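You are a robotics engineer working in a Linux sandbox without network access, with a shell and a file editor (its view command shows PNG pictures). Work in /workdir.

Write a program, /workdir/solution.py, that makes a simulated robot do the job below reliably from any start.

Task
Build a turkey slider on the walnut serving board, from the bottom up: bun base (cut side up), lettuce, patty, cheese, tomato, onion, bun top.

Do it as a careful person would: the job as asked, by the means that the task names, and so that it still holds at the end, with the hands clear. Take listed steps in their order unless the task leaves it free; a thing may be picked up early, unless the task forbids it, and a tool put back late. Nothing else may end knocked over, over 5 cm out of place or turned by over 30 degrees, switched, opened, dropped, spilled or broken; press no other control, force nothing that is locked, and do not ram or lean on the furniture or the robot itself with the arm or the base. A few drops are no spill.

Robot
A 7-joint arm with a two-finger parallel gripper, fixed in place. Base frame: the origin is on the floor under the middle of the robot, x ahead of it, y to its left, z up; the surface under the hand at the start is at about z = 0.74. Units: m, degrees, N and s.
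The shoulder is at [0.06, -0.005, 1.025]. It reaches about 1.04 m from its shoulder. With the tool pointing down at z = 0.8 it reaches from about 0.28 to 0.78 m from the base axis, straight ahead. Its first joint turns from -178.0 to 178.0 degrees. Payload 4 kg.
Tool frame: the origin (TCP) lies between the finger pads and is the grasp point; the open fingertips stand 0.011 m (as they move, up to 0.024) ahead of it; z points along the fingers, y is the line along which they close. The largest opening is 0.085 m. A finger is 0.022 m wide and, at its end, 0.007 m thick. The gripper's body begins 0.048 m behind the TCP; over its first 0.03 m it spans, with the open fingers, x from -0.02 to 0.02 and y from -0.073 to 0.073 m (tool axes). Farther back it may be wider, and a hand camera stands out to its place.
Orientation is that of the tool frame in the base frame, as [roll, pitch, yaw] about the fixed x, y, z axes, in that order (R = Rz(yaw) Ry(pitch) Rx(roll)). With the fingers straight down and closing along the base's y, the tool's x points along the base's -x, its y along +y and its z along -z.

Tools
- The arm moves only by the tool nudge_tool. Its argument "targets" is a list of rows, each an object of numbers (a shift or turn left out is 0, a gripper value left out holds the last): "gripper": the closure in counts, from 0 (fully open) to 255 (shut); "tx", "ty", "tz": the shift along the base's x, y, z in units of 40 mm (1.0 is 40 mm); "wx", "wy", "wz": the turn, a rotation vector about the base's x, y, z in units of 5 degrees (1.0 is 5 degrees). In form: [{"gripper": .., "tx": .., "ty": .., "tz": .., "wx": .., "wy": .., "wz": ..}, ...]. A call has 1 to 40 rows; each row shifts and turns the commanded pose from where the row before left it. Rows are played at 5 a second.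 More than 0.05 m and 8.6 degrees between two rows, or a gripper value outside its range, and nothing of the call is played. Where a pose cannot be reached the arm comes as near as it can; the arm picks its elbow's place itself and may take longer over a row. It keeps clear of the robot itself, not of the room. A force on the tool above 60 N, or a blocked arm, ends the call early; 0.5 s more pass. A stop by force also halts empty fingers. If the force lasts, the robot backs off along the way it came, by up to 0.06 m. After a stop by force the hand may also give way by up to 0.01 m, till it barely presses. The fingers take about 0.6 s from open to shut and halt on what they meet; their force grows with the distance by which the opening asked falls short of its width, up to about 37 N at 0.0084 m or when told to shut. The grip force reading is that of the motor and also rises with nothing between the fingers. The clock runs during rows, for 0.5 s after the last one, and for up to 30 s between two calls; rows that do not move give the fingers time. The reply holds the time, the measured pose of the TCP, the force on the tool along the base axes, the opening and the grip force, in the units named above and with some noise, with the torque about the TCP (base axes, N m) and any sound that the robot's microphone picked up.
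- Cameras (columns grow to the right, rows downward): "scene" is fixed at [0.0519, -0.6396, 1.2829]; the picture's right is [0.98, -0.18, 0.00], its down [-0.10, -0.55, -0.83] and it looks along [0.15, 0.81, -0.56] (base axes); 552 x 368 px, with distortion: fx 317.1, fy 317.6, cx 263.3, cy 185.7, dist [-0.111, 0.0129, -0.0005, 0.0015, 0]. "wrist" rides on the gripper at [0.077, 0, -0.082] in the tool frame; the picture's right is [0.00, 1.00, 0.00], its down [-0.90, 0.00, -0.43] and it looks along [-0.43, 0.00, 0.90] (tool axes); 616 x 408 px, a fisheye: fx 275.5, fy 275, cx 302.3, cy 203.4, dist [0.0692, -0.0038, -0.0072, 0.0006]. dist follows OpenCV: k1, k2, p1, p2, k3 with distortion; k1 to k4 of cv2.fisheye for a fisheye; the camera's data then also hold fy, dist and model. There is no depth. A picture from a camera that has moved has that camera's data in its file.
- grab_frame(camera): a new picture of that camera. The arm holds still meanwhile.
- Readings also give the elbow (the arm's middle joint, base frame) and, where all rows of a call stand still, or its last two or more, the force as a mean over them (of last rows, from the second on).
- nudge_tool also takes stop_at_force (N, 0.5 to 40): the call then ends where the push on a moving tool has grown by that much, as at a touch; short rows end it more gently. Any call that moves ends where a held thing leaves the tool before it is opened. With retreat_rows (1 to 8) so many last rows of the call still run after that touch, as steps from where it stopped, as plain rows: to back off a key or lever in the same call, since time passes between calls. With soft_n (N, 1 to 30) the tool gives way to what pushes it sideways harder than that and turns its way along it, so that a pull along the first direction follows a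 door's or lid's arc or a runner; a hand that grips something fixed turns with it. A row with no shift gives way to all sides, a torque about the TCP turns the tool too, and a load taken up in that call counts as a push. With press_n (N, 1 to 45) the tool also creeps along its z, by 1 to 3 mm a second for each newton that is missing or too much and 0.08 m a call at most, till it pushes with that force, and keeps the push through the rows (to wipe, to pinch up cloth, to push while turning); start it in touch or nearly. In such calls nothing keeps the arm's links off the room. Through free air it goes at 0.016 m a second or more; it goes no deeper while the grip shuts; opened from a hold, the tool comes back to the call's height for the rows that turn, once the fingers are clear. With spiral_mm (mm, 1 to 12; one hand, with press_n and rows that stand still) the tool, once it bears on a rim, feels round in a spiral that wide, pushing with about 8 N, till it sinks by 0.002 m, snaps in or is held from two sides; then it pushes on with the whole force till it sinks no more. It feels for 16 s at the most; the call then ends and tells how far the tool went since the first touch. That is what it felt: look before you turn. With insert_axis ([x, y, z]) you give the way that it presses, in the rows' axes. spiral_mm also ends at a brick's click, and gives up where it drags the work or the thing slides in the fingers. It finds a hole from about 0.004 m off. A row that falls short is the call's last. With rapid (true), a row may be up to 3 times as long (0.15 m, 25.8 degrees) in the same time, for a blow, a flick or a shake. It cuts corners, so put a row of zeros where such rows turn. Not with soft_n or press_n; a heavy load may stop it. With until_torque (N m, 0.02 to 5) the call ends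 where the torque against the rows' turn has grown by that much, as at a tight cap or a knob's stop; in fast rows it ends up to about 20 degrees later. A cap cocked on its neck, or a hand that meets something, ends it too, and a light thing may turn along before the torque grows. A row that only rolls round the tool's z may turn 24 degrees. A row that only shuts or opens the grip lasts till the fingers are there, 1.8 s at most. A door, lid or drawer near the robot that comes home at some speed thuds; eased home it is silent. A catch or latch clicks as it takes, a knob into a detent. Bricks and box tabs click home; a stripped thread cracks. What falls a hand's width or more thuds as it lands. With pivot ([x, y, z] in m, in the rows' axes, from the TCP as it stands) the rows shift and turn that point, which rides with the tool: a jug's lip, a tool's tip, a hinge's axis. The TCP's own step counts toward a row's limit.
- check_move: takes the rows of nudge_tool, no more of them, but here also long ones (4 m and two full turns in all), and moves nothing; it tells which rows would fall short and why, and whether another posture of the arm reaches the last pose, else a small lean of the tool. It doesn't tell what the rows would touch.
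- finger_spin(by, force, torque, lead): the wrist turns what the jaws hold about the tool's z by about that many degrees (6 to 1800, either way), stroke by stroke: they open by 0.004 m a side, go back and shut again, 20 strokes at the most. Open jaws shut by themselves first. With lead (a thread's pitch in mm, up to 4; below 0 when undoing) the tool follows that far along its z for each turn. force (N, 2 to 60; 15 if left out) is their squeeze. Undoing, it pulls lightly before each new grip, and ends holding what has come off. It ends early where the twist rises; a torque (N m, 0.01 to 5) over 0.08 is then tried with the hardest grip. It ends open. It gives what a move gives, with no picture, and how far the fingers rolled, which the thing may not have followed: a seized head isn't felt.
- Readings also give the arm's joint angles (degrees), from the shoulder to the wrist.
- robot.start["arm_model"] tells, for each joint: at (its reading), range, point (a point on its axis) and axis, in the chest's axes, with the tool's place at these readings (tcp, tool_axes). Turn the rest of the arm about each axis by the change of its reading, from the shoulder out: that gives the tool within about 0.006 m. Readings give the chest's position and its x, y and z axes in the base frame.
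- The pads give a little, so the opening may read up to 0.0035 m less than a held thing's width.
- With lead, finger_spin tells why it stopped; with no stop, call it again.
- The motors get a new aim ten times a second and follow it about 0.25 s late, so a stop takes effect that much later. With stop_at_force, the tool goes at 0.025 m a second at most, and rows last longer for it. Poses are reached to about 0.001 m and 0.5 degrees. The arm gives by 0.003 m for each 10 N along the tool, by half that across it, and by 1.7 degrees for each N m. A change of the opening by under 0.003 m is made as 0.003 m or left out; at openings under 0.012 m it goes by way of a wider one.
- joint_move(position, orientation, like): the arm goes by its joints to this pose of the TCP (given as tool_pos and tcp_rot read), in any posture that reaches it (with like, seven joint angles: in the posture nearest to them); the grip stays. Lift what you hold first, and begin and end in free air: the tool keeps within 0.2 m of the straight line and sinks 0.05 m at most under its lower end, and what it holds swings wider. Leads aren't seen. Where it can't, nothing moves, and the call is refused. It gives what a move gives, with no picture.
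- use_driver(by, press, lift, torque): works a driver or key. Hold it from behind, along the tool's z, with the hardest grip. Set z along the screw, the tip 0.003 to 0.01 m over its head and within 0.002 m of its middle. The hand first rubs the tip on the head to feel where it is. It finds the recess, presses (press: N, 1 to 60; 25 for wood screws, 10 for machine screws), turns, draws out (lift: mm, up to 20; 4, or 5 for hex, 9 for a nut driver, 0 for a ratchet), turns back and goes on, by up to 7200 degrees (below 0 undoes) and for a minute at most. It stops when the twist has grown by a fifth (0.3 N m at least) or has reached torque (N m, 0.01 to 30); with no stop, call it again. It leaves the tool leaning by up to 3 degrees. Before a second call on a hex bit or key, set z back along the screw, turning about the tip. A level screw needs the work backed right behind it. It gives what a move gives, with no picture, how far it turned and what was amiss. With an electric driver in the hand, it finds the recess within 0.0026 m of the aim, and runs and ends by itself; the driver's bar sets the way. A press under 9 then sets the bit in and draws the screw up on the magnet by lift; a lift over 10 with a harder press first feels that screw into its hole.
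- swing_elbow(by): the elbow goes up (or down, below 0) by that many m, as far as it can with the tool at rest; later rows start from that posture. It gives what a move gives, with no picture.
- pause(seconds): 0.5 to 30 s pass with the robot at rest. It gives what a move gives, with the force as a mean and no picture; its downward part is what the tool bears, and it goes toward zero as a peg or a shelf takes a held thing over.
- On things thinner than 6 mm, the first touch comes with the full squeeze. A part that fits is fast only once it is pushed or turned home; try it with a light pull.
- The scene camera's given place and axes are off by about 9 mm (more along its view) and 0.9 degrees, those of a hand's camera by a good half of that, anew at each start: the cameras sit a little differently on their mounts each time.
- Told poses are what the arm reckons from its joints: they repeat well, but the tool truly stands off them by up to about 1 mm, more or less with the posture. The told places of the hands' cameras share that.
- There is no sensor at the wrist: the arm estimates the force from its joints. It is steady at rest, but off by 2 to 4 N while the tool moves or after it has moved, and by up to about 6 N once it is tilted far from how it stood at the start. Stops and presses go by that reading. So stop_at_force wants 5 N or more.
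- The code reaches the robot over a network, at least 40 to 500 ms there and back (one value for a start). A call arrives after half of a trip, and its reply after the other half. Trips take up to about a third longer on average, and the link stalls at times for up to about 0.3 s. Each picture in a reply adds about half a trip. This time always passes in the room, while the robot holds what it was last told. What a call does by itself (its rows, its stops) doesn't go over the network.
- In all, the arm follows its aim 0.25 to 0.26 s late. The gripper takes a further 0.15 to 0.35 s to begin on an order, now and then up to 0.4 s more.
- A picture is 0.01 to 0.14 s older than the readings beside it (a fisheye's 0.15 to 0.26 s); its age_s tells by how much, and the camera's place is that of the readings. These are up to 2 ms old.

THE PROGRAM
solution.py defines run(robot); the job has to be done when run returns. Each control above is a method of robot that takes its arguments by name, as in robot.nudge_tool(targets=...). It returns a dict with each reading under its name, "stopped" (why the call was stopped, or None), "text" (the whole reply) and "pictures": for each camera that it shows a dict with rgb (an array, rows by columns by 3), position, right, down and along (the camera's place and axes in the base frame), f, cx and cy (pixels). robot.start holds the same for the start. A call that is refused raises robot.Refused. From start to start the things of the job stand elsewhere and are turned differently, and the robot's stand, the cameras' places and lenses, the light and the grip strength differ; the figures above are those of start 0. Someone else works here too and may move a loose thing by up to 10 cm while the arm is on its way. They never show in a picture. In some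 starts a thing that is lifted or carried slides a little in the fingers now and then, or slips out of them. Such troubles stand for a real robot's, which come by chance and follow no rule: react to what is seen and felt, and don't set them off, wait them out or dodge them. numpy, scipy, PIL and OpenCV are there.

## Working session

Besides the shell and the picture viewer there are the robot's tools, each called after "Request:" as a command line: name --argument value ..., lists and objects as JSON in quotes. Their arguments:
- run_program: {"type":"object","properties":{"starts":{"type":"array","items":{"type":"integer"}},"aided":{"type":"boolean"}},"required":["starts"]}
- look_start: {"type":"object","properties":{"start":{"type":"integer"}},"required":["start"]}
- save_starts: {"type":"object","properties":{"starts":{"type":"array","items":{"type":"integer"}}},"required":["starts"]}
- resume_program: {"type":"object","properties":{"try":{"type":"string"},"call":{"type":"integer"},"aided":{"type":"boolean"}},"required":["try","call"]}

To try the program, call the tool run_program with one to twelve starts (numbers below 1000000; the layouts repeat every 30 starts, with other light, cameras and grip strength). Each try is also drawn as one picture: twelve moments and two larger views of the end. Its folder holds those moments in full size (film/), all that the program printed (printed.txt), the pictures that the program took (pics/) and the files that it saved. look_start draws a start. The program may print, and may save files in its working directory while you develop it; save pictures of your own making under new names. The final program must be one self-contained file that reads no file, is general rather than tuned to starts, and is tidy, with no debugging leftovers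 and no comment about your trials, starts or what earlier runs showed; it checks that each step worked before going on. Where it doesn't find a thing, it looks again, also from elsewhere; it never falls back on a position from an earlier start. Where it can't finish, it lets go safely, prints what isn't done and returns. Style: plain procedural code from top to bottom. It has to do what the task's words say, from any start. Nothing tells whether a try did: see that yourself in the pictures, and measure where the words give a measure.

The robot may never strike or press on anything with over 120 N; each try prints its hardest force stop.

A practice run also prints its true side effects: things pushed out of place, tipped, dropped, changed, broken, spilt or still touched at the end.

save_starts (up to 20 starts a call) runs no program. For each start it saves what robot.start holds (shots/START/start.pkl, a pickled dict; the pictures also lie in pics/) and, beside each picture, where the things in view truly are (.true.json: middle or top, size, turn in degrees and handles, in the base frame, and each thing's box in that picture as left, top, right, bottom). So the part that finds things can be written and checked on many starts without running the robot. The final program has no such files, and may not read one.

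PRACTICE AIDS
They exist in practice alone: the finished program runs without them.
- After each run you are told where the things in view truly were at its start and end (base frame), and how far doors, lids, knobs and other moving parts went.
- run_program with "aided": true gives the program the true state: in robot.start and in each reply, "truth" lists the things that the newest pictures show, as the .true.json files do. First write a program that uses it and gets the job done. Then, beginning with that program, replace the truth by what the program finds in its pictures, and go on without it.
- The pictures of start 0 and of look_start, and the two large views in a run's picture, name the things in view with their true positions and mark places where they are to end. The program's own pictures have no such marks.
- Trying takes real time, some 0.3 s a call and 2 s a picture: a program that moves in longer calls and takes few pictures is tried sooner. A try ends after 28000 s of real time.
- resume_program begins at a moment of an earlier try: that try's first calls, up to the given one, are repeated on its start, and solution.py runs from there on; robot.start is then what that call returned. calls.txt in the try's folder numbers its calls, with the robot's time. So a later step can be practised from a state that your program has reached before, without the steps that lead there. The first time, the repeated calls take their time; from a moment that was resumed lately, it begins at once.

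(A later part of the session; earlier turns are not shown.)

```bash
cd /workdir; cat dev/src/f_task.py; cat dev/wrap.py dev/mk.sh dev/pics.py
```

```text
# ---------------------------------------------------------------- the job

def survey(robot):
    """Look the table over from above and map it; each survey looks from other places."""
    reset_posture(robot)
    shift = (0, 0.06, -0.06)[world["surveys"] % 3]
    world["surveys"] += 1
    places = [(0.42, -0.24), (0.42, 0.08), (0.42, 0.40), (0.66, 0.38), (0.66, 0.08), (0.66, -0.22)]
    if current_pose()[0][1] > 0.08:
        places = places[2::-1] + places[:2:-1]
    views = []
    for x, y in places:
        position = np.array([x - abs(shift) / 2, y + shift / 2, 1.0])
        axes = tool_axes(bearing(position) / 2 + 300 * shift, 22)
        move(robot, [(position, axes)], 0.045, FULL_OPENING)
        views.append(look(robot))
    if world["gains"] is None:
        world["gains"] = white_balance(views)
        for view in views:
            develop(view)
    map_boards(views)
    if "walnut board" not in world["boards"]:
        return
    map_food(views)
    if not world["mount"].any():
        calibrate_camera(robot, views)
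        map_boards(views)
        map_food(views)


def calibrate_camera(robot, views):
    """Look at the handiest brightly coloured thing from several sides and correct the mount."""
    marks = {name: world["things"][name]["centre"] for name in ("cheese", "lettuce", "tomato", "onion")
             if name in world["things"]}
    if not marks:
        return
    mark = min(marks.values(), key=lambda centre: abs(np.linalg.norm(centre - SHOULDER) - 0.55))
    views = list(views)
    for yaw, height, aside in ((-85, 0.16, 0.0), (-30, 0.2, 0.35), (30, 0.16, -0.35), (85, 0.2, 0.0)):
        poses = []
        for pitch in (0, 15, 30):
            axes = tool_axes(bearing(mark - SHOULDER) + yaw, pitch)
            poses.append((mark - axes @ (CAMERA + height * np.array([-0.3, aside, 1])), axes))
        points = hand_points(FULL_OPENING)
        views.append(look_from(robot, [pose for pose in poses if reachable(pose)
                                       and clearance([pose], points, 0.025) > 0.025]))
    world["card"] = None
    calibrate([view for view in views if view], marks)
    for view in filter(None, views):
        view["free"] = free_pixels(view)


def settle(name, centre, normal):
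    """Lay a layer exactly on its support if it was seen lying about level on it."""
    half = LAYERS[name]["height"] / 2
    ring = centre + 0.5 * LAYERS[name]["radius"] * heading(np.arange(0, 360, 30.0))
    levels = ground(ring, 0, [name])
    flat = np.ptp(levels) == 0
    if name in SHEETS or angle_between(normal, UP) < (10 if flat else 6):
        level = min(levels, key=lambda z: abs(z + half - centre[2]))
        if abs(level + half - centre[2]) < (0.009 if name in SHEETS else 0.0035):
            return np.append(centre[:2], level + half), UP
    return centre, normal


def measure(name, views):
    """Fit a layer to close views and note its pose; False if it is not where it was thought."""
    thing, height = world["things"][name], LAYERS[name]["height"]
    face = UP * height / 2 * (name == "bun base")
    centre = thing["centre"]
    centre, score = spot(views, name, centre - 0.02, centre + 0.02, (centre + face)[2])
    centre = centre - face
    if score < 0.15:
        return False
    if name in SHEETS:
        found = fit_sheet(views, name, centre)
        if found is None or found[2] < 0.3:
            return False
        centre, normal = found[0], UP
        thing["yaw"], thing["share"] = found[1:]
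    else:
        centre, normal, quality = fit_disc(views, name, centre, thing["normal"])
        if quality < 0.5:
            return False
    thing["centre"], thing["normal"] = settle(name, centre, normal)
    return True


def examine(robot, name):
    """Find a layer's exact pose from both sides; returns the views, or None if it is not there."""
    if name not in world["things"]:
        return None
    centre = world["things"][name]["centre"]
    side = 1 if np.cross(centre - SHOULDER, current_pose()[0] - centre)[2] > 0 else -1
    views = [look_from(robot, viewpoints(centre, s)) for s in (side, -side)]
    if not all(views) or not measure(name, views):
        return None
    return views


def lies_in_place(name):
    thing = world["things"][name]
    offset = thing["centre"] - UP * LAYERS[name]["height"] / 2 - stack_top()
    allowed = 0.015 if name == "bun base" else 0.01 if name in SHEETS else 0.007
    return (np.hypot(*offset[:2]) < allowed and -0.006 < offset[2] < 0.012
            and angle_between(thing["normal"], UP) < 15)


def feel_offset(robot, pose):
    """Touch the bare surface beside a sheet; how much higher it is than mapped."""
    opening = openings("cheese")[0]
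    tips = np.vstack([part[part[:, 2] == part[:, 2].max()] for part in hand_parts(opening)[0:3:2]])
    for reach, angle in itertools.product((0.055, 0.07, 0.09, 0.12), range(0, 360, 20)):
        points = pose[0] + reach * heading(angle) + tips @ pose[1].T
        levels = np.append(ground(points, 0.008), ground(points, -0.008))
        touching = (pose[0] + reach * heading(angle) + UP * (levels[0] - points[:, 2].min()), pose[1])
        poses = [raised(touching, h) for h in (-0.004, 0.003, 0.04)]
        if (np.ptp(levels) == 0 and all(map(reachable, poses))
                and clearance(poses[1:], hand_points(opening), 0.008) > 0):
            if not (travel(robot, poses[2], opening) and move(robot, [raised(touching, 0.005)], 0.012)):
                return 0.0
            touched = not play(robot, [{"tz": -0.0007 / 0.04}] * 15, stop_at_force=5)
            offset = current_pose()[0][2] - touching[0][2]
            move(robot, [poses[2]], 0.02)
            return offset if touched and abs(offset) < 0.003 else 0.0
    return 0.0


def pick(robot, name, views, tried):
    """Grip a layer and lift it a little; True if it came along."""
    choice = plan_grasp(name, tried)
    if choice is None:
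        return False
    thing, layer = world["things"][name], LAYERS[name]
    wide, grip, _ = openings(name)

    def grasp_pose():
        return hand_pose(name, thing["centre"] - thing["normal"] * layer["height"] / 2,
                         thing["normal"], *choice)

    offset = feel_offset(robot, grasp_pose()) if name in SHEETS else 0.0
    planned = thing["centre"]
    if not travel(robot, backed_off(grasp_pose(), HOVER), wide):
        return False
    view = look(robot)
    if not measure(name, [view] if name in SHEETS else views + [view]):
        return False
    if np.linalg.norm(thing["centre"] - planned) > 0.006:
        return False
    pose = grasp_pose()
    if name in SHEETS:
        # The fingertips press on the sheet and fold it up between them as they close.
        pose = raised(pose, offset + layer["height"] - 0.002)
        depth = 0.0028 + 0.0008 * min(len(tried), 3)
        arrived = move(robot, [raised(pose, 0.014)], 0.02) and move(robot, [raised(pose, 0.004)], 0.005)
        if arrived:
            down = (pose[0][2] - depth - current_pose()[0][2]) / 0.04
            play(robot, [{"tz": float(down) / 4}] * 4 + [{"gripper": counts(grip)}]
                 + [{"tz": 0.05}] * 2 + [{"tz": 0.25}] * 2)
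    else:
        arrived = (move(robot, [backed_off(pose, 0.012)], 0.015, stop_at_force=7)
                   and move(robot, [pose], 0.004, stop_at_force=7))
        if arrived:
            set_grip(robot, grip)
    tried.append(choice[0])
    if not arrived:
        move(robot, [backed_off(pose, HOVER)], 0.02)
        return False
    world["held"] = dict(name=name, pitch=choice[1], normal=thing["normal"] @ pose[1],
                         centre=(thing["centre"] - pose[0]) @ pose[1])
    move(robot, [raised(pose, 0.04)], 0.01)
    if still_held(look(robot)):
        del world["things"][name]
        return True
    world["held"] = None
    return False


def still_held(view):
    """Whether the view shows the held layer between the fingers; notes how far it has slid."""
    held, (position, axes) = world["held"], view["pose"]
    name, centre = held["name"], position + axes @ held["centre"]
    if name in SHEETS:
        ahead = held["centre"] + box_points((0.013, 0.02), (-0.004, 0.004), (-0.002, 0.002), 0.002)
        match = sample(likeness(view, name), project(view, position + ahead @ axes.T)[None])
        return match.mean() > 0.4 and view["opening"] > 1.2 * LAYERS[name]["height"]
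    seen, _, quality = fit_disc([view], name, centre, axes @ held["normal"], stiffness=20)
    if quality < 0.4 or np.linalg.norm(seen - centre) > 0.015:
        return False
    held["seen"] = (seen - position) @ axes
    return True


def stack_is_there(view):
    """Whether the view shows the stack, or at first the bare board, where it was mapped."""
    top = stack_top()
    if not world["stack"]:
        board = find_board([view], "walnut board", top - 0.2, top + 0.2)
        return bool(board) and np.linalg.norm(board["centre"] - top) < 0.01
    name = world["stack"][-1]
    expected = world["things"][name]["centre"]
    seen, score = spot([view], name, top - 0.03, top + 0.03, top[2])
    return score > 0.2 and np.hypot(*(seen - expected)[:2]) < 0.008


def set_down(robot, bottom):
    """Lay the held layer level on this point, let go and rise; False if the way is barred."""
    held = world["held"]
    name = held["name"]
    yaw = placing_yaw(name, bottom, held["pitch"])
    if yaw is None:
        return False
    axes = tool_axes(yaw, held["pitch"])
    centre = bottom + UP * LAYERS[name]["height"] / 2
    pose = (centre + UP * (0.002 if name in SHEETS else 0.0005) - axes @ held["centre"], axes)
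    if not travel(robot, raised(pose, 0.035)):
        return False
    move(robot, [raised(pose, 0.012)], 0.008)
    move(robot, [pose], 0.003, **({} if name in SHEETS else {"stop_at_force": 6}))
    set_grip(robot, openings(name)[2])
    world["held"] = None
    world["things"][name] = dict(centre=centre, normal=UP)
    move(robot, [raised(pose, 0.06)], 0.012)
    return True


def set_aside(robot):
    """Lay the held layer on a bare part of the table."""
    place = free_place(world["held"]["name"], world["held"]["pitch"])
    if place is None or not set_down(robot, place):
        raise RuntimeError("there is no clear way to set the %s down" % world["held"]["name"])


def deliver(robot):
    """Carry the held layer to the stack and lay it on; False if the scene must be looked over."""
    held, top = world["held"], stack_top()
    axes = tool_axes(placing_yaw(held["name"], top, held["pitch"]), held["pitch"])
    ray, points = unit(np.array([-0.14, 0, 1])), hand_points(world["reading"]["grip_width"])
    poses = [(top - axes @ (CAMERA + distance * ray), axes) for distance in np.arange(0.13, 0.3, 0.01)]
    poses = [pose for pose in poses if reachable(pose) and clearance([pose], points, 0.06) > 0.025]
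    arrived = bool(poses) and travel(robot, poses[0])
    view = look(robot)
    if not still_held(view):
        world["held"] = None
        return False
    if arrived and stack_is_there(view) and set_down(robot, top):
        return True
    set_aside(robot)
    return False


def build(robot):
    """Lay the layers in order. One counts as laid only once it is seen in its place."""
    tried = {name: [] for name in LAYERS}
    survey(robot)
    for _ in range(45):
        if len(world["stack"]) == len(LAYERS):
            return
        name = list(LAYERS)[len(world["stack"])]
        views = "walnut board" in world["boards"] and examine(robot, name)
        if not views:
            if world["surveys"] > 10:
                raise RuntimeError("the %s or the walnut board is not to be found" % name)
            survey(robot)
        elif lies_in_place(name):
            world["stack"].append(name)
        elif pick(robot, name, views, tried[name]) and not deliver(robot):
            survey(robot)
    raise RuntimeError("too many attempts have failed")


def run(robot):
    world.clear()
    world.update(reading=robot.start, mount=np.zeros(6), gains=None, exposure=150.0, surveys=0,
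                 boards={}, card=None, things={}, stack=[], held=None,
                 mistakes={name: [] for name in LAYERS})
    try:
        build(robot)
        print("The slider is built.")
    except (RuntimeError, robot.Refused) as trouble:
        print("Not done (%s). Missing from the slider: %s."
              % (trouble, ", ".join(list(LAYERS)[len(world["stack"]):])))
        if world["held"]:
            set_aside(robot)
    reset_posture(robot)


# ---- development wrapper (not part of the final program)
def _instrument():
    import pickle, time, traceback, types
    G = globals(); log = open('log.txt', 'w'); state = dict(n=0, depth=0, T={}); calls = []
    def fmt(x):
        if isinstance(x, np.ndarray): return str(np.round(x, 4).tolist()) if x.size < 8 else 'arr'
        if isinstance(x, (float, np.floating)): return '%.4g' % x
        if isinstance(x, dict): return 'view' if 'raw' in x else '{' + ' '.join('%s:%s' % (k, fmt(v)) for k, v in x.items()) + '}'
        if isinstance(x, (list, tuple)): return '(' + ' '.join(fmt(v) for v in x[:8]) + ')'
        if isinstance(x, types.SimpleNamespace): return ''
        return str(x)[:40]
    def say(*a): log.write('  ' * state['depth'] + ' '.join(map(str, a)) + '\n'); log.flush()
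    G['_say'] = say; G['_state'] = state
    def trace(name, enter):
        f = G[name]
        def g(*a, **k):
            if enter: say('>', name, *[fmt(x) for x in a if isinstance(x, str)]); state['depth'] += 1
            try: r = f(*a, **k)
            finally: state['depth'] -= enter
            extra = ''
            if name == 'measure': extra = fmt(world['things'].get(a[0]))
            if name == 'map_food': extra = fmt({k: v['centre'] for k, v in world['things'].items()})
            if name == 'map_boards': extra = fmt(world['boards']) + fmt(world['card'])
            if name == 'calibrate': extra = fmt(world['mount'])
            if name == 'still_held': extra = fmt(world['held'])
            if name in ('measure', 'still_held') and state['T']:
                n = a[0] if name == 'measure' else world['held']['name']
                t = [t for k, t in state['T'].items() if n in k]
                if t: extra += ' TRUE %s top %s %s' % (t[0]['centre'], t[0]['top_z'], t[0].get('lies_open', ''))
            say('<' if enter else '=', name, *[fmt(x) for x in a if isinstance(x, str)], '->', fmt(r), extra); return r
        G[name] = g
    for n in 'survey examine pick deliver set_down set_aside calibrate_camera feel_offset reset_posture'.split():
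        if n in G: trace(n, 1)
    for n in 'measure fit_disc fit_sheet plan_grasp still_held stack_is_there lies_in_place map_food map_boards calibrate'.split() + EXTRA:
        if n in G: trace(n, 0)
    def proxy(robot):
        def method(name):
            def call(**k):
                state['n'] += 1
                try: r = getattr(robot, name)(**k)
                except robot.Refused as e: say('#%d REFUSED' % state['n'], name, e); calls.append((name, k, None)); raise
                for t in r.pop('truth', None) or []: state['T'][t['name']] = t
                calls.append((name, k, {**r, 'pictures': {c: {a: b for a, b in p.items() if a != 'rgb'} for c, p in r.get('pictures', {}).items()}}))
                if name == 'grab_frame': say('#%d PIC' % state['n'])
                elif 'tool_pos' in r: say('#%d' % state['n'], name[:5], 't%.0f' % r['clock'], r['tool_pos'], r['tcp_rot'], 'F', r['wrist_force'], 'w', r['grip_width'], r['finger_force'], 'e%.2f' % r['elbow'][2], ('STOP ' + r['stopped'][:150]) if r['stopped'] else '')
                return r
            return call
        return types.SimpleNamespace(start=robot.start, Refused=robot.Refused, **{n: method(n) for n in ('nudge_tool', 'grab_frame', 'joint_move', 'pause', 'check_move', 'swing_elbow')})
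    inner = G['run']
    def outer(robot):
        t0 = time.process_time()
        try: inner(proxy(robot))
        except Exception: say(traceback.format_exc()); print('EXC', traceback.format_exc()[-300:])
        say('cpu', time.process_time() - t0, 'mount', fmt(world['mount']))
        pickle.dump(dict(calls=calls, T=state['T'], start={k: v for k, v in robot.start.items() if k != 'pictures'}), open('calls.pkl', 'wb'))
    G['run'] = outer
EXTRA = ['spot', 'find_board']
_instrument()
#!/bin/bash
cd /workdir
cat dev/src/[a-f]_*.py > dev/clean.py
if [ "$1" = final ]; then cp dev/clean.py solution.py; else cat dev/clean.py $1 dev/wrap.py > solution.py; fi
python3 -c "import ast;ast.parse(open('solution.py').read())" && wc -l dev/clean.py
import sys,glob,cv2,numpy as np,os,re
# usage: pics.py run n1 n2 .. [--crop ..] [--s] [--c]   (n = call numbers of PIC in log.txt)
a=sys.argv[1:]; crop=None; s=1; cols=4; sel=[]; i=0
while i<len(a):
    if a[i]=='--crop': crop=list(map(int,a[i+1:i+5])); i+=5
    elif a[i]=='--s': s=float(a[i+1]); i+=2
    elif a[i]=='--c': cols=int(a[i+1]); i+=2
    elif 'start' in a[i]:
        run=glob.glob(f'/workdir/runs/{a[i]}')[0]; fs=[f for f in sorted(glob.glob(run+'/pics/*_wrist.png'),key=lambda f:int(os.path.basename(f).split('_')[0]))][1:]
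        ns=[int(x) for x in re.findall(r'#(\d+) PIC',open(run+'/log.txt').read())]; fs=fs[-len(ns):]; F=dict(zip(ns,fs)); tag=a[i][4:]; i+=1
    elif ':' in a[i]: p,q=map(int,a[i].split(':')); sel+=[(tag,n,F[n]) for n in ns if p<=n<=q]; i+=1
    else: sel.append((tag,int(a[i]),F[int(a[i])])); i+=1
ims=[]
for t,n,f in sel:
    im=cv2.imread(f)
    if crop: im=im[crop[1]:crop[3],crop[0]:crop[2]]
    im=cv2.resize(im,None,fx=s,fy=s,interpolation=cv2.INTER_AREA if s<1 else cv2.INTER_CUBIC)
    cv2.putText(im,f'{t} #{n}',(3,14),0,0.5,(0,255,255),1); ims.append(im)
while len(ims)%cols: ims.append(ims[0]*0)
cv2.imwrite('/workdir/dev/s.png',np.vstack([np.hstack(ims[i:i+cols]) for i in range(0,len(ims),cols)]))
```

```bash
cd /workdir; sed -n 1,140p runs/014_start10/log.txt | cut -c1-260; ls runs/014_start10 runs/014_start10/pics | head -40
```

```text
> survey
  > reset_posture
    #1 joint t8 [0.4499, 0.3215, 1.0203] [-180.0, -14.9, 35.6] F [0.2, -0.9, -0.4] w 0.0853 0.1 e1.42 
  < reset_posture -> None 
  #2 nudge t10 [0.4198, 0.4004, 1.0] [-179.8, -22.2, 21.8] F [0.2, -1.1, 1.4] w 0.0853 0.0 e1.42 
  #3 PIC
  #4 nudge t14 [0.4195, 0.0794, 1.0] [179.7, -21.8, 5.5] F [-1.4, 2.7, 0.6] w 0.0853 0.0 e1.44 
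  #5 PIC
  #6 nudge t17 [0.4204, -0.2401, 1.0002] [-179.7, -22.2, -14.9] F [0.3, 0.9, 0.3] w 0.0853 0.1 e1.44 
  #7 PIC
  #8 nudge t20 [0.6604, -0.2199, 0.9997] [180.0, -21.8, -9.7] F [0.1, 1.0, 3.5] w 0.0853 0.0 e1.36 
  #9 PIC
  #10 nudge t24 [0.6593, 0.0803, 0.9995] [179.7, -22.1, 3.6] F [-1.7, 0.5, 0.9] w 0.0853 0.1 e1.39 
  #11 PIC
  #12 nudge t27 [0.6605, 0.3801, 1.0002] [179.8, -22.0, 15.3] F [-0.6, 1.3, 0.8] w 0.0853 0.0 e1.31 
  #13 PIC
  = find_board walnut board -> {centre:[0.5119, 0.0653, 0.756] yaw:141.6} 
  = find_board white board -> {centre:[0.5868, 0.321, 0.749] yaw:80.92} 
  = find_board blue board -> {centre:[0.5594, -0.1968, 0.749] yaw:86.94} 
  = map_boards -> None {walnut board:{centre:[0.5119, 0.0653, 0.756] yaw:141.6} white board:{centre:[0.5868, 0.321, 0.749] yaw:80.92} blue board:{centre:[0.5594, -0.1968, 0.749] yaw:86.94}}{foot:([0.811, -0.136, 0.74] [0.811, 0.281, 0.74]) back:[1.0, -0.0, -0.
  = spot bun base -> ([0.398, 0.224, 0.755] 0.4003) 
  = spot lettuce -> ([0.552, 0.38, 0.755] 0.8291) 
  = spot patty -> ([0.372, -0.174, 0.755] 0.9396) 
  = spot cheese -> ([0.506, -0.246, 0.755] 0.842) 
  = spot tomato -> ([0.662, 0.218, 0.755] 0.88) 
  = spot onion -> ([0.744, -0.306, 0.755] 0.8436) 
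  = spot bun top -> ([0.694, 0.074, 0.755] 0.8421) 
  = map_food -> None {bun base:[0.398, 0.224, 0.7485] lettuce:[0.552, 0.38, 0.7498] patty:[0.372, -0.174, 0.7475] cheese:[0.506, -0.246, 0.75] tomato:[0.662, 0.218, 0.7535] onion:[0.744, -0.306, 0.744] bun top:[0.694, 0.074, 0.754]}
  > calibrate_camera
    #14 nudge t37 [0.5179, -0.2203, 0.8283] [180.0, 0.0, -113.3] F [0.0, 0.1, 0.0] w 0.0853 0.1 e1.28 
    #15 PIC
    #16 nudge t41 [0.5566, -0.1942, 0.8687] [-179.9, -0.1, -58.7] F [0.4, -0.5, -1.1] w 0.0853 0.0 e1.31 
    #17 PIC
    #18 nudge t45 [0.479, -0.3028, 0.8272] [-179.8, 0.1, 1.7] F [-1.1, -0.3, 0.3] w 0.0853 0.0 e1.33 
    #19 PIC
    #20 nudge t48 [0.4967, -0.26, 0.8686] [179.8, 0.1, 56.6] F [0.1, -0.4, 0.8] w 0.0853 0.1 e1.36 
    #21 PIC
    = calibrate -> (13 0.1274) [0.001, 0.002, -0.0054, 0.008, -0.0014, -0.0001]
  < calibrate_camera -> None 
  = find_board walnut board -> {centre:[0.5062, 0.0634, 0.756] yaw:141.3} 
  = find_board white board -> {centre:[0.5829, 0.3192, 0.749] yaw:80.81} 
  = find_board blue board -> {centre:[0.5543, -0.1992, 0.749] yaw:86.8} 
  = map_boards -> None {walnut board:{centre:[0.5062, 0.0634, 0.756] yaw:141.3} white board:{centre:[0.5829, 0.3192, 0.749] yaw:80.81} blue board:{centre:[0.5543, -0.1992, 0.749] yaw:86.8}}{foot:([0.805, -0.133, 0.74] [0.808, 0.278, 0.74]) back:[1.0, -0.0073, 
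  = spot bun base -> ([0.388, 0.224, 0.755] 0.8131) 
  = spot lettuce -> ([0.548, 0.376, 0.755] 0.8649) 
  = spot patty -> ([0.366, -0.172, 0.755] 0.9689) 
  = spot cheese -> ([0.502, -0.246, 0.755] 0.8895) 
  = spot tomato -> ([0.658, 0.218, 0.755] 0.9688) 
  = spot onion -> ([0.74, -0.306, 0.755] 0.8989) 
  = spot bun top -> ([0.69, 0.072, 0.755] 0.9232) 
  = map_food -> None {bun base:[0.388, 0.224, 0.7485] lettuce:[0.548, 0.376, 0.7498] patty:[0.366, -0.172, 0.7475] cheese:[0.502, -0.246, 0.75] tomato:[0.658, 0.218, 0.7535] onion:[0.74, -0.306, 0.744] bun top:[0.69, 0.072, 0.754]}
< survey -> None 
> examine bun base
  #22 nudge t55 [0.4161, 0.106, 0.821] [-157.7, 0.1, 35.0] F [0.8, 0.5, 0.0] w 0.0853 0.1 e1.36 
  #23 PIC
  #24 nudge t58 [0.2867, 0.2907, 0.8224] [157.9, -0.2, 35.0] F [0.8, -1.0, 1.0] w 0.0853 0.1 e1.35 
  #25 PIC
  = spot bun base -> ([0.386, 0.222, 0.757] 0.9631) 
  = fit_disc bun base -> ([0.3869, 0.2229, 0.7478] [0.0063, 0.0101, 0.9999] 1) 
  = measure bun base -> True {centre:[0.3869, 0.2229, 0.7485] normal:[0.0, 0.0, 1.0]} TRUE [0.387, 0.222, 0.749] top 0.757 
< examine bun base -> (view view) 
= lies_in_place bun base -> False 
> pick bun base
  = plan_grasp bun base -> (34.88 0) 
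  #26 nudge t61 [0.3877, 0.2228, 0.8369] [179.9, -0.4, 34.9] F [-0.3, 0.9, -0.4] w 0.0752 0.0 e1.39 
  #27 PIC
  = spot bun base -> ([0.3869, 0.2229, 0.757] 0.9737) 
  = fit_disc bun base -> ([0.387, 0.2228, 0.7478] [0.0037, 0.0135, 0.9999] 1) 
  = measure bun base -> True {centre:[0.387, 0.2228, 0.7485] normal:[0.0, 0.0, 1.0]} TRUE [0.387, 0.222, 0.749] top 0.757 
  #28 nudge t65 [0.3865, 0.223, 0.7741] [-179.9, 0.2, 34.9] F [1.9, 0.3, 0.2] w 0.0752 0.0 e1.36 
  #29 nudge t67 [0.387, 0.2225, 0.7626] [-179.9, 0.2, 34.9] F [0.6, 0.9, 0.3] w 0.0752 0.0 e1.35 
  #30 nudge t69 [0.3871, 0.2226, 0.7628] [-179.9, 0.2, 34.9] F [0.9, 0.8, 0.7] w 0.0524 0.3 e1.35 
  #31 nudge t71 [0.3878, 0.2226, 0.8021] [-179.9, 0.1, 34.9] F [1.0, -1.1, 1.1] w 0.0524 0.5 e1.37 
  #32 PIC
  = fit_disc bun base -> ([0.3909, 0.224, 0.7881] [0.0085, -0.0258, 0.9996] 0.5312) 
  = still_held -> True {name:bun base pitch:0 normal:[0.0, 0.0, -1.0] centre:[0.0, 0.0, 0.0137] seen:[0.0034, 0.0007, 0.0139]} TRUE [0.388, 0.222, 0.786] top 0.795 
< pick bun base -> True 
> deliver
  #33 nudge t75 [0.4488, 0.0549, 0.8121] [179.8, -0.1, 8.9] F [-0.1, 2.3, 1.0] w 0.0524 0.6 e1.38 
  #34 PIC
  = fit_disc bun base -> ([0.4537, 0.056, 0.7984] [-0.0002, 0.0062, 1.0] 0.3939) 
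  = still_held -> False {name:bun base pitch:0 normal:[0.0, 0.0, -1.0] centre:[0.0, 0.0, 0.0137] seen:[0.0034, 0.0007, 0.0139]} TRUE [0.449, 0.055, 0.795] top 0.805 
< deliver -> False 
> survey
  > reset_posture
    #35 nudge t78 [0.4484, 0.0548, 0.9505] [179.8, -0.2, 8.9] F [0.0, -0.1, -2.5] w 0.0524 0.6 e1.42 
    #36 joint t80 [0.4502, 0.0552, 1.0201] [-180.0, -14.9, 7.2] F [-0.6, 1.7, 0.6] w 0.0524 0.1 e1.44 
  < reset_posture -> None 
  #37 nudge t84 [0.3892, -0.2103, 0.9993] [179.9, -22.1, 3.7] F [1.3, 0.9, 0.3] w 0.0853 0.0 e1.44 
  #38 PIC
  #39 nudge t87 [0.3901, 0.1107, 1.0005] [-180.0, -21.9, 25.6] F [0.2, 2.3, -0.3] w 0.0853 0.1 e1.44 
  #40 PIC
  #41 nudge t91 [0.3909, 0.4299, 0.9998] [-180.0, -21.9, 42.0] F [0.2, 0.9, 1.1] w 0.0853 0.1 e1.42 
  #42 PIC
  #43 nudge t94 [0.6303, 0.4087, 1.0] [-179.9, -21.9, 34.8] F [0.6, -1.1, 1.2] w 0.0853 0.0 e1.33 
  #44 PIC
  #45 nudge t97 [0.6297, 0.1105, 0.9999] [-179.9, -22.6, 22.8] F [0.8, 0.2, 1.8] w 0.0853 0.1 e1.40 
  #46 PIC
  #47 nudge t100 [0.6298, -0.1905, 0.9996] [180.0, -21.9, 9.7] F [-2.3, 1.0, 1.0] w 0.0853 0.1 e1.38 
  #48 PIC
  = find_board walnut board -> {centre:[0.5057, 0.0636, 0.756] yaw:141.1} 
  = find_board white board -> {centre:[0.583, 0.3194, 0.749] yaw:80.81} 
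  = find_board blue board -> {centre:[0.5537, -0.199, 0.749] yaw:86.73} 
  = map_boards -> None {walnut board:{centre:[0.5057, 0.0636, 0.756] yaw:141.1} white board:{centre:[0.583, 0.3194, 0.749] yaw:80.81} blue board:{centre:[0.5537, -0.199, 0.749] yaw:86.73}}{foot:([0.805, -0.133, 0.74] [0.808, 0.278, 0.74]) back:[1.0, -0.0073, -
  = spot bun base -> ([0.482, 0.058, 0.755] 0.7671) 
  = spot lettuce -> ([0.548, 0.376, 0.755] 0.856) 
  = spot patty -> ([0.69, 0.074, 0.755] 0.9649) 
  = spot cheese -> ([0.5, -0.246, 0.755] 0.8802) 
  = spot tomato -> ([0.658, 0.218, 0.755] 0.9718) 
  = spot onion -> ([0.74, -0.306, 0.755] 0.9271) 
  = spot bun top -> ([0.364, -0.174, 0.755] 0.8264) 
  = map_food -> None {bun base:[0.482, 0.058, 0.7645] lettuce:[0.548, 0.376, 0.7498] patty:[0.364, -0.174, 0.7475] cheese:[0.5, -0.246, 0.75] tomato:[0.658, 0.218, 0.7535] onion:[0.74, -0.306, 0.744] bun top:[0.69, 0.074, 0.754]}
< survey -> None 
> examine bun base
  #49 nudge t106 [0.4548, -0.0598, 0.838] [-158.2, 0.2, 8.3] F [1.8, 0.1, 1.2] w 0.0853 0.1 e1.35 
  #50 PIC
  #51 nudge t110 [0.4221, 0.164, 0.838] [158.2, 0.0, 8.6] F [1.0, -0.2, 0.9] w 0.0853 0.1 e1.37 
  #52 PIC
  = spot bun base -> ([0.482, 0.06, 0.773] 0.9587) 
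  = fit_disc bun base -> ([0.4815, 0.061, 0.7646] [0.0098, 0.0017, 1.0] 1) 
  = measure bun base -> True {centre:[0.4815, 0.061, 0.7645] normal:[0.0, 0.0, 1.0]} TRUE [0.481, 0.06, 0.765] top 0.773 
< examine bun base -> (view view) 
= lies_in_place bun base -> False 
> pick bun base
  = plan_grasp bun base -> (8.895 0) 
  #53 nudge t113 [0.4816, 0.0606, 0.854] [179.9, -0.2, 9.0] F [1.3, 0.6, -0.7] w 0.0752 0.0 e1.39 
  #54 PIC
  = spot bun base -> ([0.4815, 0.061, 0.773] 0.9608) 
  = fit_disc bun base -> ([0.4816, 0.0608, 0.7646] [0.0088, 0.0041, 1.0] 1) 
  = measure bun base -> True {centre:[0.4816, 0.0608, 0.7645] normal:[0.0, 0.0, 1.0]} TRUE [0.481, 0.06, 0.765] top 0.773 
  #55 nudge t116 [0.4809, 0.061, 0.7893] [179.9, 0.4, 9.0] F [0.1, 0.8, -1.3] w 0.0752 0.2 e1.36 
  #56 nudge t118 [0.4825, 0.0609, 0.778] [179.8, -0.2, 8.9] F [-0.9, 0.0, 0.7] w 0.0752 0.1 e1.35 
  #57 nudge t120 [0.4826, 0.0609, 0.7782] [179.8, -0.2, 8.9] F [-1.0, 0.1, 1.3] w 0.0524 0.1 e1.35 
  #58 nudge t122 [0.4813, 0.061, 0.8186] [-179.8, 0.0, 8.7] F [2.2, -0.1, 0.7] w 0.0524 0.6 e1.37 
  #59 PIC
  = fit_disc bun base -> ([0.4841, 0.0618, 0.8049] [0.0035, -0.001, 1.0] 0.3939) 
  = still_held -> False {name:bun base pitch:0 normal:[0.0, 0.0, -1.0] centre:[0.0, 0.0, 0.0137]} TRUE [0.48, 0.061, 0.803] top 0.812 
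< pick bun base -> False 
> examine bun base
  #60 nudge t125 [0.4207, 0.1654, 0.8376] [157.9, 0.1, 8.8] F [0.3, 0.9, 0.7] w 0.0853 0.0 e1.37 
runs/014_start10:
calls.pkl
calls.txt
film
film.png
log.txt
pics
printed.txt
solution.py

runs/014_start10/pics:
000_scene.json
000_scene.png
000_wrist.json
000_wrist.png
004_wrist.json
004_wrist.png
007_wrist.json
007_wrist.png
009_wrist.json
009_wrist.png
012_wrist.json
012_wrist.png
014_wrist.json
014_wrist.png
017_wrist.json
017_wrist.png
020_wrist.json
020_wrist.png
022_wrist.json
022_wrist.png
025_wrist.json
025_wrist.png
027_wrist.json
027_wrist.png
030_wrist.json
030_wrist.png
032_wrist.json
032_wrist.png
035_wrist.json
```

```bash
cd /workdir; timeout 100 python3 dev/pics.py 014_start10 32 34 59 306 321 323 014_start4 133 148 150 --c 3 --s 0.9
```

```text
(no output)
```

View /workdir/dev/s.png

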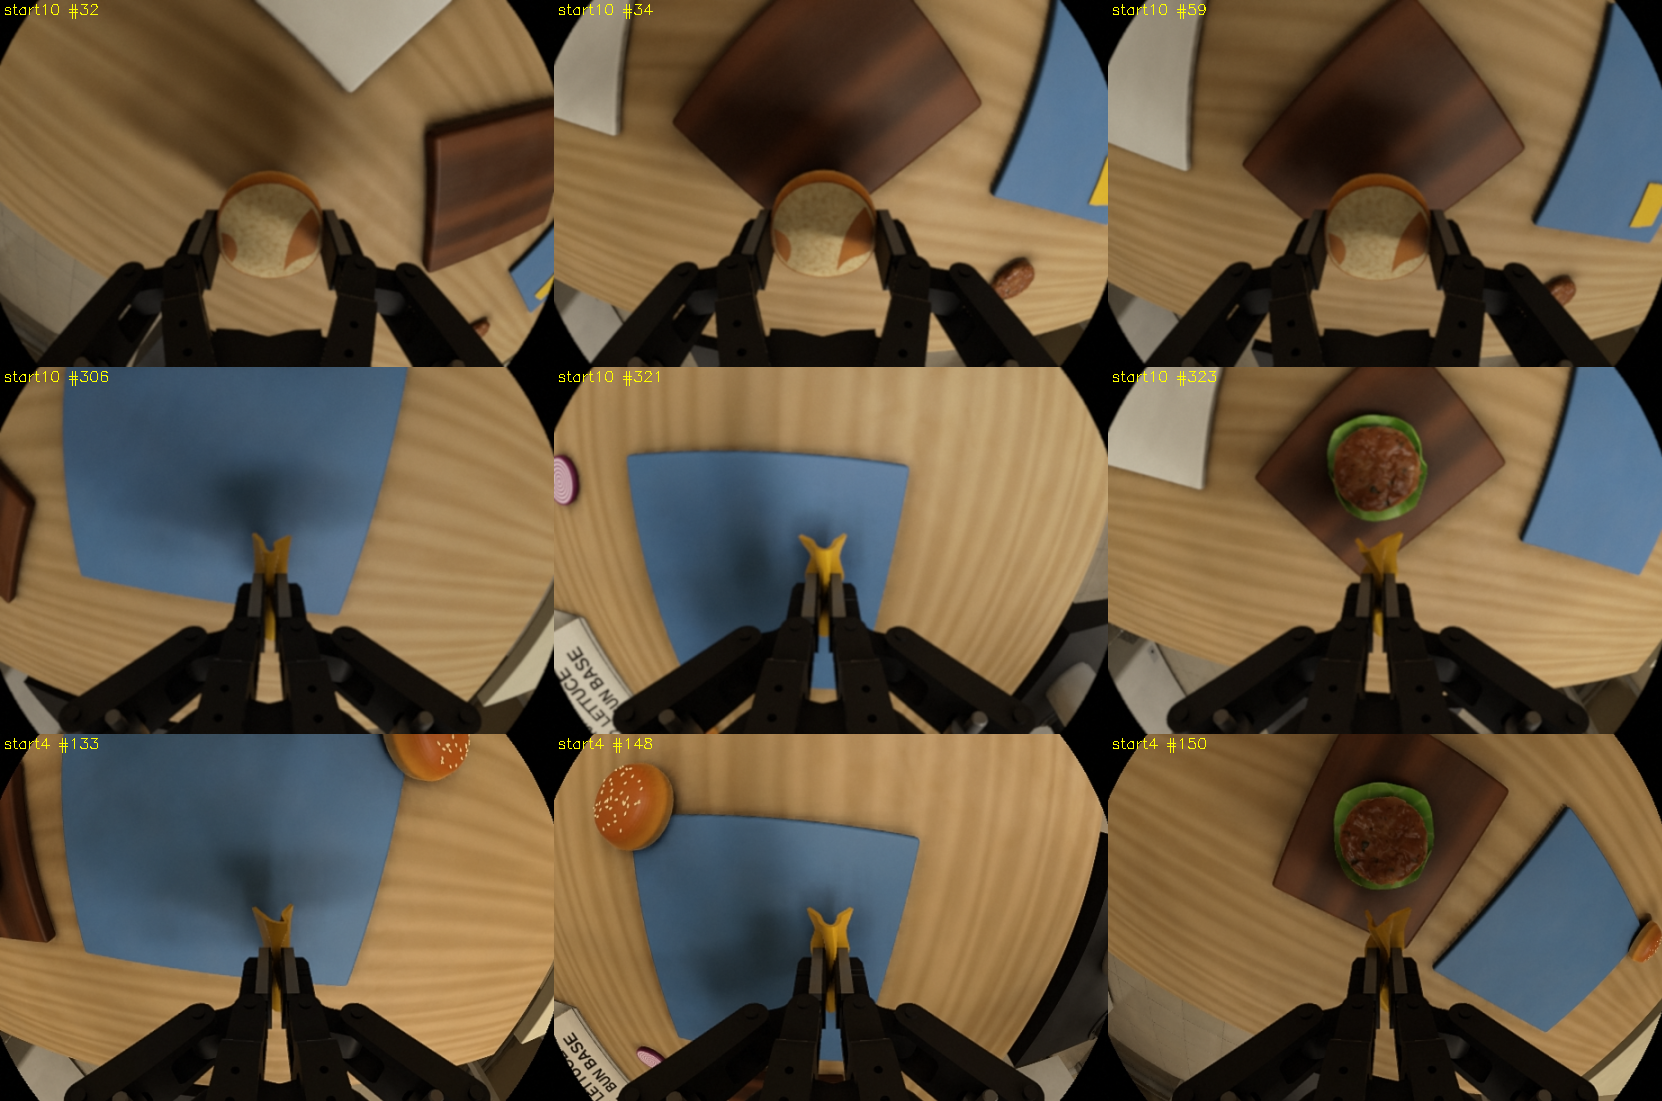

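```bash
cd /workdir; grep -n "STOP" runs/014_start10/log.txt | cut -c1-260 | head -40; echo; awk '/> examine cheese/{c++} c>=1 && c<=2' runs/014_start4/log.txt | grep -v "spot\|find_board\|PIC" | cut -c1-230 | head -60
```

```text
570:    #250 nudge t495 [0.5195, 0.3292, 0.7727] [180.0, 0.0, 73.8] F [0.9, -1.3, 0.0] w 0.0288 0.0 e1.27 STOP stopped in row 13: the force on the tool changed by as much as was asked; the commanded pose now lies on the row's line, as far along as the tool got
674:    #298 nudge t589 [0.5561, -0.2481, 0.773] [179.8, -0.1, 5.6] F [-0.3, 1.2, -0.5] w 0.0291 0.0 e1.29 STOP stopped in row 12: the force on the tool changed by as much as was asked; the commanded pose now lies on the row's line, as far along as the tool go
704:    #313 nudge t620 [0.5095, -0.1931, 0.773] [179.9, 0.0, -87.9] F [0.5, 0.0, 1.8] w 0.0284 0.1 e1.33 STOP stopped in row 12: the force on the tool changed by as much as was asked; the commanded pose now lies on the row's line, as far along as the tool got
766:    #344 nudge t681 [0.3924, 0.0678, 0.7637] [179.9, 0.3, -6.2] F [-0.7, 0.5, 4.6] w 0.0291 0.1 e1.36 STOP stopped in row 9: the force on the tool changed by as much as was asked; the commanded pose now lies on the row's line, as far along as the tool got
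796:    #359 nudge t711 [0.4117, -0.003, 0.7638] [-179.9, -0.2, 65.9] F [-0.5, -0.6, 1.5] w 0.0288 0.1 e1.34 STOP stopped in row 11: the force on the tool changed by as much as was asked; the commanded pose now lies on the row's line, as far along as the tool 
826:    #374 nudge t744 [0.4311, -0.0098, 0.764] [-179.9, 0.0, 92.6] F [-0.3, -0.1, 2.6] w 0.0291 0.1 e1.32 STOP stopped in row 11: the force on the tool changed by as much as was asked; the commanded pose now lies on the row's line, as far along as the tool g
888:    #405 nudge t805 [0.3917, 0.0269, 0.7639] [-179.6, 0.0, 34.9] F [0.0, 1.1, 1.2] w 0.0288 0.1 e1.37 STOP stopped in row 11: the force on the tool changed by as much as was asked; the commanded pose now lies on the row's line, as far along as the tool got
918:    #420 nudge t834 [0.3818, 0.0771, 0.7637] [-179.8, 0.2, -31.9] F [-0.9, 2.0, -0.1] w 0.0296 0.0 e1.37 STOP stopped in row 12: the force on the tool changed by as much as was asked; the commanded pose now lies on the row's line, as far along as the tool 
948:    #435 nudge t864 [0.3808, 0.0155, 0.7639] [-179.8, 0.1, 36.7] F [-0.2, 0.0, -0.4] w 0.0288 0.0 e1.37 STOP stopped in row 11: the force on the tool changed by as much as was asked; the commanded pose now lies on the row's line, as far along as the tool g
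978:    #450 nudge t896 [0.3929, -0.0115, 0.7639] [-180.0, 0.1, 65.8] F [-2.3, 2.2, 0.6] w 0.0288 0.0 e1.36 STOP stopped in row 12: the force on the tool changed by as much as was asked; the commanded pose now lies on the row's line, as far along as the tool g
1008:    #465 nudge t928 [0.3751, 0.0726, 0.7639] [180.0, 0.3, -57.9] F [2.4, 1.0, 0.3] w 0.0291 0.0 e1.37 STOP stopped in row 11: the force on the tool changed by as much as was asked; the commanded pose now lies on the row's line, as far along as the tool go
1032:    #475 nudge t950 [0.3744, 0.0739, 0.7638] [179.9, 0.0, -34.5] F [-0.2, 0.3, -0.7] w 0.0288 0.1 e1.37 STOP stopped in row 11: the force on the tool changed by as much as was asked; the commanded pose now lies on the row's line, as far along as the tool 
1056:    #485 nudge t972 [0.3906, 0.0857, 0.7638] [180.0, 0.2, -35.9] F [-0.3, 0.6, 0.5] w 0.0288 0.0 e1.37 STOP stopped in row 11: the force on the tool changed by as much as was asked; the commanded pose now lies on the row's line, as far along as the tool g
1086:    #500 nudge t1003 [0.3672, 0.0511, 0.7637] [180.0, 0.0, -61.4] F [-0.1, 0.3, -0.1] w 0.0288 0.1 e1.38 STOP stopped in row 11: the force on the tool changed by as much as was asked; the commanded pose now lies on the row's line, as far along as the tool
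1096:  #506 nudge t1012 [0.4077, 0.0181, 0.7661] [-179.8, -0.2, -61.3] F [2.3, 1.7, 2.9] w 0.0284 0.0 e1.37 STOP stopped in row 4: the force on the tool passed its limit at 72 N (the readings are from after the stop); the commanded pose is now the measured one
1148:    #531 nudge t1062 [0.3631, -0.0199, 0.7638] [179.9, 0.1, 64.5] F [-1.6, 1.4, 1.3] w 0.0291 0.1 e1.37 STOP stopped in row 12: the force on the tool changed by as much as was asked; the commanded pose now lies on the row's line, as far along as the tool 
1178:    #546 nudge t1092 [0.3512, 0.0302, 0.7638] [-179.6, 0.0, 2.0] F [0.3, -0.5, 2.1] w 0.0296 0.1 e1.38 STOP stopped in row 9: the force on the tool changed by as much as was asked; the commanded pose now lies on the row's line, as far along as the tool go
1208:    #561 nudge t1120 [0.3604, 0.0479, 0.7638] [179.8, -0.1, -33.4] F [-0.2, 0.8, 0.7] w 0.0296 0.1 e1.38 STOP stopped in row 9: the force on the tool changed by as much as was asked; the commanded pose now lies on the row's line, as far along as the tool 
1270:    #592 nudge t1180 [0.3983, 0.0294, 0.7638] [180.0, 0.1, 30.8] F [1.4, 0.3, 2.5] w 0.0296 0.0 e1.36 STOP stopped in row 10: the force on the tool changed by as much as was asked; the commanded pose now lies on the row's line, as far along as the tool go
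1300:    #607 nudge t1208 [0.3879, 0.0249, 0.7639] [179.9, -0.1, 32.5] F [-0.3, 0.8, 2.0] w 0.0288 0.0 e1.36 STOP stopped in row 12: the force on the tool changed by as much as was asked; the commanded pose now lies on the row's line, as far along as the tool 
1330:    #622 nudge t1239 [0.4402, -0.0113, 0.7639] [180.0, 0.0, -64.4] F [0.3, 0.6, 1.5] w 0.0288 0.1 e1.36 STOP stopped in row 12: the force on the tool changed by as much as was asked; the commanded pose now lies on the row's line, as far along as the tool 
1360:    #637 nudge t1269 [0.3793, 0.0503, 0.764] [-180.0, -0.1, -3.5] F [0.5, -0.4, 0.5] w 0.0288 0.0 e1.37 STOP stopped in row 10: the force on the tool changed by as much as was asked; the commanded pose now lies on the row's line, as far along as the tool 
1370:  #643 nudge t1280 [0.4295, 0.03, 0.8009] [-179.8, -0.1, -3.7] F [0.0, 1.9, 1.6] w 0.0 7.6 e1.38 STOP stopped in row 9: the held thing left the tool; the commanded pose is now the measured one
1422:    #668 nudge t1330 [0.4253, -0.0287, 0.7639] [-179.8, 0.0, -61.3] F [1.7, 2.0, 2.4] w 0.0291 0.0 e1.36 STOP stopped in row 11: the force on the tool changed by as much as was asked; the commanded pose now lies on the row's line, as far along as the tool
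1452:    #683 nudge t1361 [0.3603, -0.0229, 0.7637] [179.8, -0.1, 63.3] F [1.1, 0.9, 3.3] w 0.0288 0.0 e1.38 STOP stopped in row 9: the force on the tool changed by as much as was asked; the commanded pose now lies on the row's line, as far along as the tool g
1482:    #698 nudge t1391 [0.3472, 0.0279, 0.7639] [179.9, 0.3, 0.2] F [1.1, 0.5, 1.6] w 0.0288 0.1 e1.38 STOP stopped in row 10: the force on the tool changed by as much as was asked; the commanded pose now lies on the row's line, as far along as the tool got
1512:    #713 nudge t1419 [0.3435, 0.0434, 0.7637] [179.9, 0.0, -32.4] F [1.2, 2.2, 1.3] w 0.0291 0.1 e1.38 STOP stopped in row 12: the force on the tool changed by as much as was asked; the commanded pose now lies on the row's line, as far along as the tool g
1574:    #744 nudge t1479 [0.3899, 0.1018, 0.7638] [-179.9, 0.1, 34.7] F [0.5, 2.3, 2.5] w 0.0288 0.1 e1.36 STOP stopped in row 11: the force on the tool changed by as much as was asked; the commanded pose now lies on the row's line, as far along as the tool g
1604:    #759 nudge t1511 [0.3964, 0.1155, 0.7637] [179.8, 0.1, 90.2] F [0.9, 0.3, 0.7] w 0.0291 0.0 e1.36 STOP stopped in row 10: the force on the tool changed by as much as was asked; the commanded pose now lies on the row's line, as far along as the tool go
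1666:    #790 nudge t1574 [0.4007, 0.0043, 0.7638] [179.9, -0.2, 32.8] F [3.2, 1.3, 0.7] w 0.0288 0.1 e1.36 STOP stopped in row 12: the force on the tool changed by as much as was asked; the commanded pose now lies on the row's line, as far along as the tool g
1696:    #805 nudge t1603 [0.3793, 0.0503, 0.7638] [179.9, 0.1, -0.3] F [3.0, 0.4, 2.4] w 0.0288 0.0 e1.37 STOP stopped in row 9: the force on the tool changed by as much as was asked; the commanded pose now lies on the row's line, as far along as the tool got
1726:    #820 nudge t1631 [0.3801, 0.044, 0.7639] [180.0, 0.2, 5.6] F [1.7, 2.0, 1.9] w 0.0288 0.0 e1.37 STOP stopped in row 10: the force on the tool changed by as much as was asked; the commanded pose now lies on the row's line, as far along as the tool got
1750:    #830 nudge t1649 [0.3801, 0.0441, 0.7639] [179.9, -0.1, 5.2] F [2.1, 0.0, 0.8] w 0.0291 0.1 e1.37 STOP stopped in row 10: the force on the tool changed by as much as was asked; the commanded pose now lies on the row's line, as far along as the tool go
1780:    #845 nudge t1678 [0.4794, 0.1077, 0.7798] [179.9, 0.0, -59.3] F [3.6, 0.2, 0.7] w 0.0288 0.2 e1.35 STOP stopped in row 12: the force on the tool changed by as much as was asked; the commanded pose now lies on the row's line, as far along as the tool g

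> examine cheese
  #119 nudge t231 [0.4177, 0.079, 0.8232] [158.0, 0.2, -5.1] F [1.0, -1.4, -2.2] w 0.0851 0.0 e1.34 
  #121 nudge t234 [0.3977, -0.1473, 0.8235] [-158.1, 0.1, -4.8] F [0.7, -1.5, -0.3] w 0.0851 0.1 e1.37 
  = fit_sheet cheese -> ([0.4522, -0.0385, 0.7511] 90 0.988) 
  = measure cheese -> True {centre:[0.4522, -0.0385, 0.75] normal:[0.0, 0.0, 1.0] yaw:90 share:0.988} TRUE [0.453, -0.04, 0.75] top 0.75 1.0
< examine cheese -> (view view) 
= lies_in_place cheese -> False 
> pick cheese
  = plan_grasp cheese -> (5.329e-15 0) 
  > feel_offset
    #123 nudge t238 [0.5076, -0.0381, 0.8122] [-180.0, -0.4, -0.1] F [-0.2, -2.4, 0.1] w 0.0288 0.0 e1.36 
    #124 nudge t240 [0.5075, -0.0388, 0.7777] [179.8, 0.2, -0.1] F [-0.5, -2.3, -1.2] w 0.0288 0.1 e1.34 
    #125 nudge t243 [0.5072, -0.0385, 0.7724] [179.9, 0.2, -0.1] F [-0.2, -0.8, -0.2] w 0.0288 0.0 e1.34 STOP stopped in row 12: the force on the tool changed by as much as was asked; the commanded pose now lies on the row's line,
    #126 nudge t244 [0.5078, -0.0383, 0.8132] [-179.8, -0.1, 0.4] F [-0.6, -1.1, -1.1] w 0.0288 0.1 e1.36 
  < feel_offset -> -0.0003913 
  #127 nudge t246 [0.4517, -0.039, 0.8493] [-180.0, 0.3, -0.2] F [0.3, -1.1, -1.7] w 0.0288 0.1 e1.39 
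  = fit_sheet cheese -> ([0.4519, -0.0392, 0.75] 90 0.9666) 
  = measure cheese -> True {centre:[0.4519, -0.0392, 0.75] normal:[0.0, 0.0, 1.0] yaw:90 share:0.9666} TRUE [0.453, -0.04, 0.75] top 0.75 1.0
  #129 nudge t248 [0.4514, -0.0386, 0.7882] [179.8, 0.0, -0.1] F [1.3, -0.8, 0.0] w 0.0288 0.0 e1.36 
  #130 nudge t249 [0.4524, -0.0397, 0.7785] [-179.8, -0.1, -0.1] F [-0.1, -2.1, 0.9] w 0.0288 0.1 e1.36 
  #131 nudge t252 [0.452, -0.0396, 0.7968] [-179.9, -0.4, 0.1] F [-0.4, -1.4, -1.4] w 0.0045 8.6 e1.37 
  #132 nudge t254 [0.4527, -0.0388, 0.8143] [-179.7, 0.2, 0.1] F [1.2, -1.8, -2.0] w 0.0045 9.0 e1.38 
  = still_held -> False {name:cheese pitch:0 normal:[0.0, 0.0, -1.0] centre:[0.0, 0.0, 0.0245]} TRUE [0.453, -0.039, 0.786] top 0.801 0.37
< pick cheese -> False 
> examine cheese
  #134 nudge t258 [0.4176, 0.0771, 0.8228] [157.7, 0.2, -4.8] F [1.6, -2.5, -1.8] w 0.0848 0.0 e1.34 
  #136 nudge t261 [0.3971, -0.1485, 0.823] [-157.8, 0.1, -5.1] F [-0.7, -0.6, -0.3] w 0.0848 0.1 e1.36 
  = fit_sheet cheese -> ([0.4515, -0.0369, 0.7511] 90 0.8905) 
  = measure cheese -> True {centre:[0.4515, -0.0369, 0.75] normal:[0.0, 0.0, 1.0] yaw:90 share:0.8905} TRUE [0.452, -0.038, 0.752] top 0.761 1.0
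< examine cheese -> (view view) 
= lies_in_place cheese -> False 
> pick cheese
  = plan_grasp cheese -> (-90 0) 
  > feel_offset
    #138 nudge t267 [0.4611, 0.0185, 0.8131] [179.9, 0.0, -90.3] F [-0.2, -2.6, -0.5] w 0.0291 0.0 e1.35 
    #139 nudge t269 [0.4618, 0.0173, 0.7774] [179.7, 0.0, -89.8] F [0.0, -1.8, -2.0] w 0.0291 0.0 e1.33 
    #140 nudge t272 [0.4621, 0.0169, 0.7724] [179.8, 0.0, -89.8] F [1.8, -2.1, 0.6] w 0.0291 0.1 e1.33 STOP stopped in row 9: the force on the tool changed by as much as was asked; the commanded pose now lies on the row's line, as
    #141 nudge t273 [0.4606, 0.0177, 0.8132] [-179.7, -0.1, -90.2] F [0.5, -2.0, -2.8] w 0.0291 0.0 e1.35 
  < feel_offset -> -0.0003913 
  #142 nudge t275 [0.4517, -0.0378, 0.8495] [180.0, 0.0, -89.8] F [0.8, -1.4, -1.9] w 0.0291 0.2 e1.37 
  = fit_sheet cheese -> ([0.4524, -0.0373, 0.75] 1.975 0.8849) 
  = measure cheese -> True {centre:[0.4524, -0.0373, 0.75] normal:[0.0, 0.0, 1.0] yaw:1.975 share:0.8849} TRUE [0.452, -0.038, 0.752] top 0.761 1.0
  #144 nudge t277 [0.4524, -0.0363, 0.7885] [179.7, -0.1, -90.2] F [0.9, -2.6, 0.6] w 0.0291 0.0 e1.34 
  #145 nudge t278 [0.4521, -0.0376, 0.7786] [-180.0, 0.1, -89.8] F [-0.4, -1.8, 0.6] w 0.0291 0.8 e1.34 
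  #146 nudge t282 [0.452, -0.0375, 0.7953] [-179.8, 0.2, -89.9] F [-0.1, -0.5, -1.7] w 0.0045 5.9 e1.35 
  #147 nudge t284 [0.4527, -0.0371, 0.815] [-179.9, -0.3, -90.0] F [-0.9, -3.2, -2.9] w 0.0045 5.5 e1.36 
  = still_held -> True {name:cheese pitch:0 normal:[0.0, 0.0, -1.0] centre:[0.0, 0.0, 0.0245]} TRUE [0.453, -0.038, 0.789] top 0.804 0.44
< pick cheese -> True 
> deliver
  #149 nudge t290 [0.4629, 0.2068, 0.8553] [179.7, 0.3, 27.6] F [1.6, -2.6, -0.9] w 0.0045 5.0 e1.38 
  = still_held -> False {name:cheese pitch:0 normal:[0.0, 0.0, -1.0] centre:[0.0, 0.0, 0.0245]} TRUE [0.463, 0.207, 0.83] top 0.844 0.45
< deliver -> False 
> survey
  > reset_posture
    #151 nudge t292 [0.4628, 0.2067, 0.9503] [179.7, 0.2, 27.6] F [0.2, -1.6, -1.9] w 0.0045 4.6 e1.41 
    #152 joint t294 [0.45, 0.2066, 1.02] [179.8, -15.0, 24.9] F [0.7, -1.5, -0.3] w 0.0045 5.1 e1.44 
  < reset_posture -> None 
  #153 nudge t298 [0.3898, 0.3706, 0.9998] [-179.7, -21.9, 3.6] F [0.3, -2.6, 0.2] w 0.0851 0.1 e1.42 
  #155 nudge t301 [0.3895, 0.0486, 1.0001] [179.9, -22.0, -14.4] F [1.1, -1.4, -1.2] w 0.0851 0.0 e1.44 
  #157 nudge t304 [0.391, -0.2692, 0.9999] [-179.8, -22.0, -35.6] F [0.7, -1.6, -0.6] w 0.0851 0.1 e1.44 
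```

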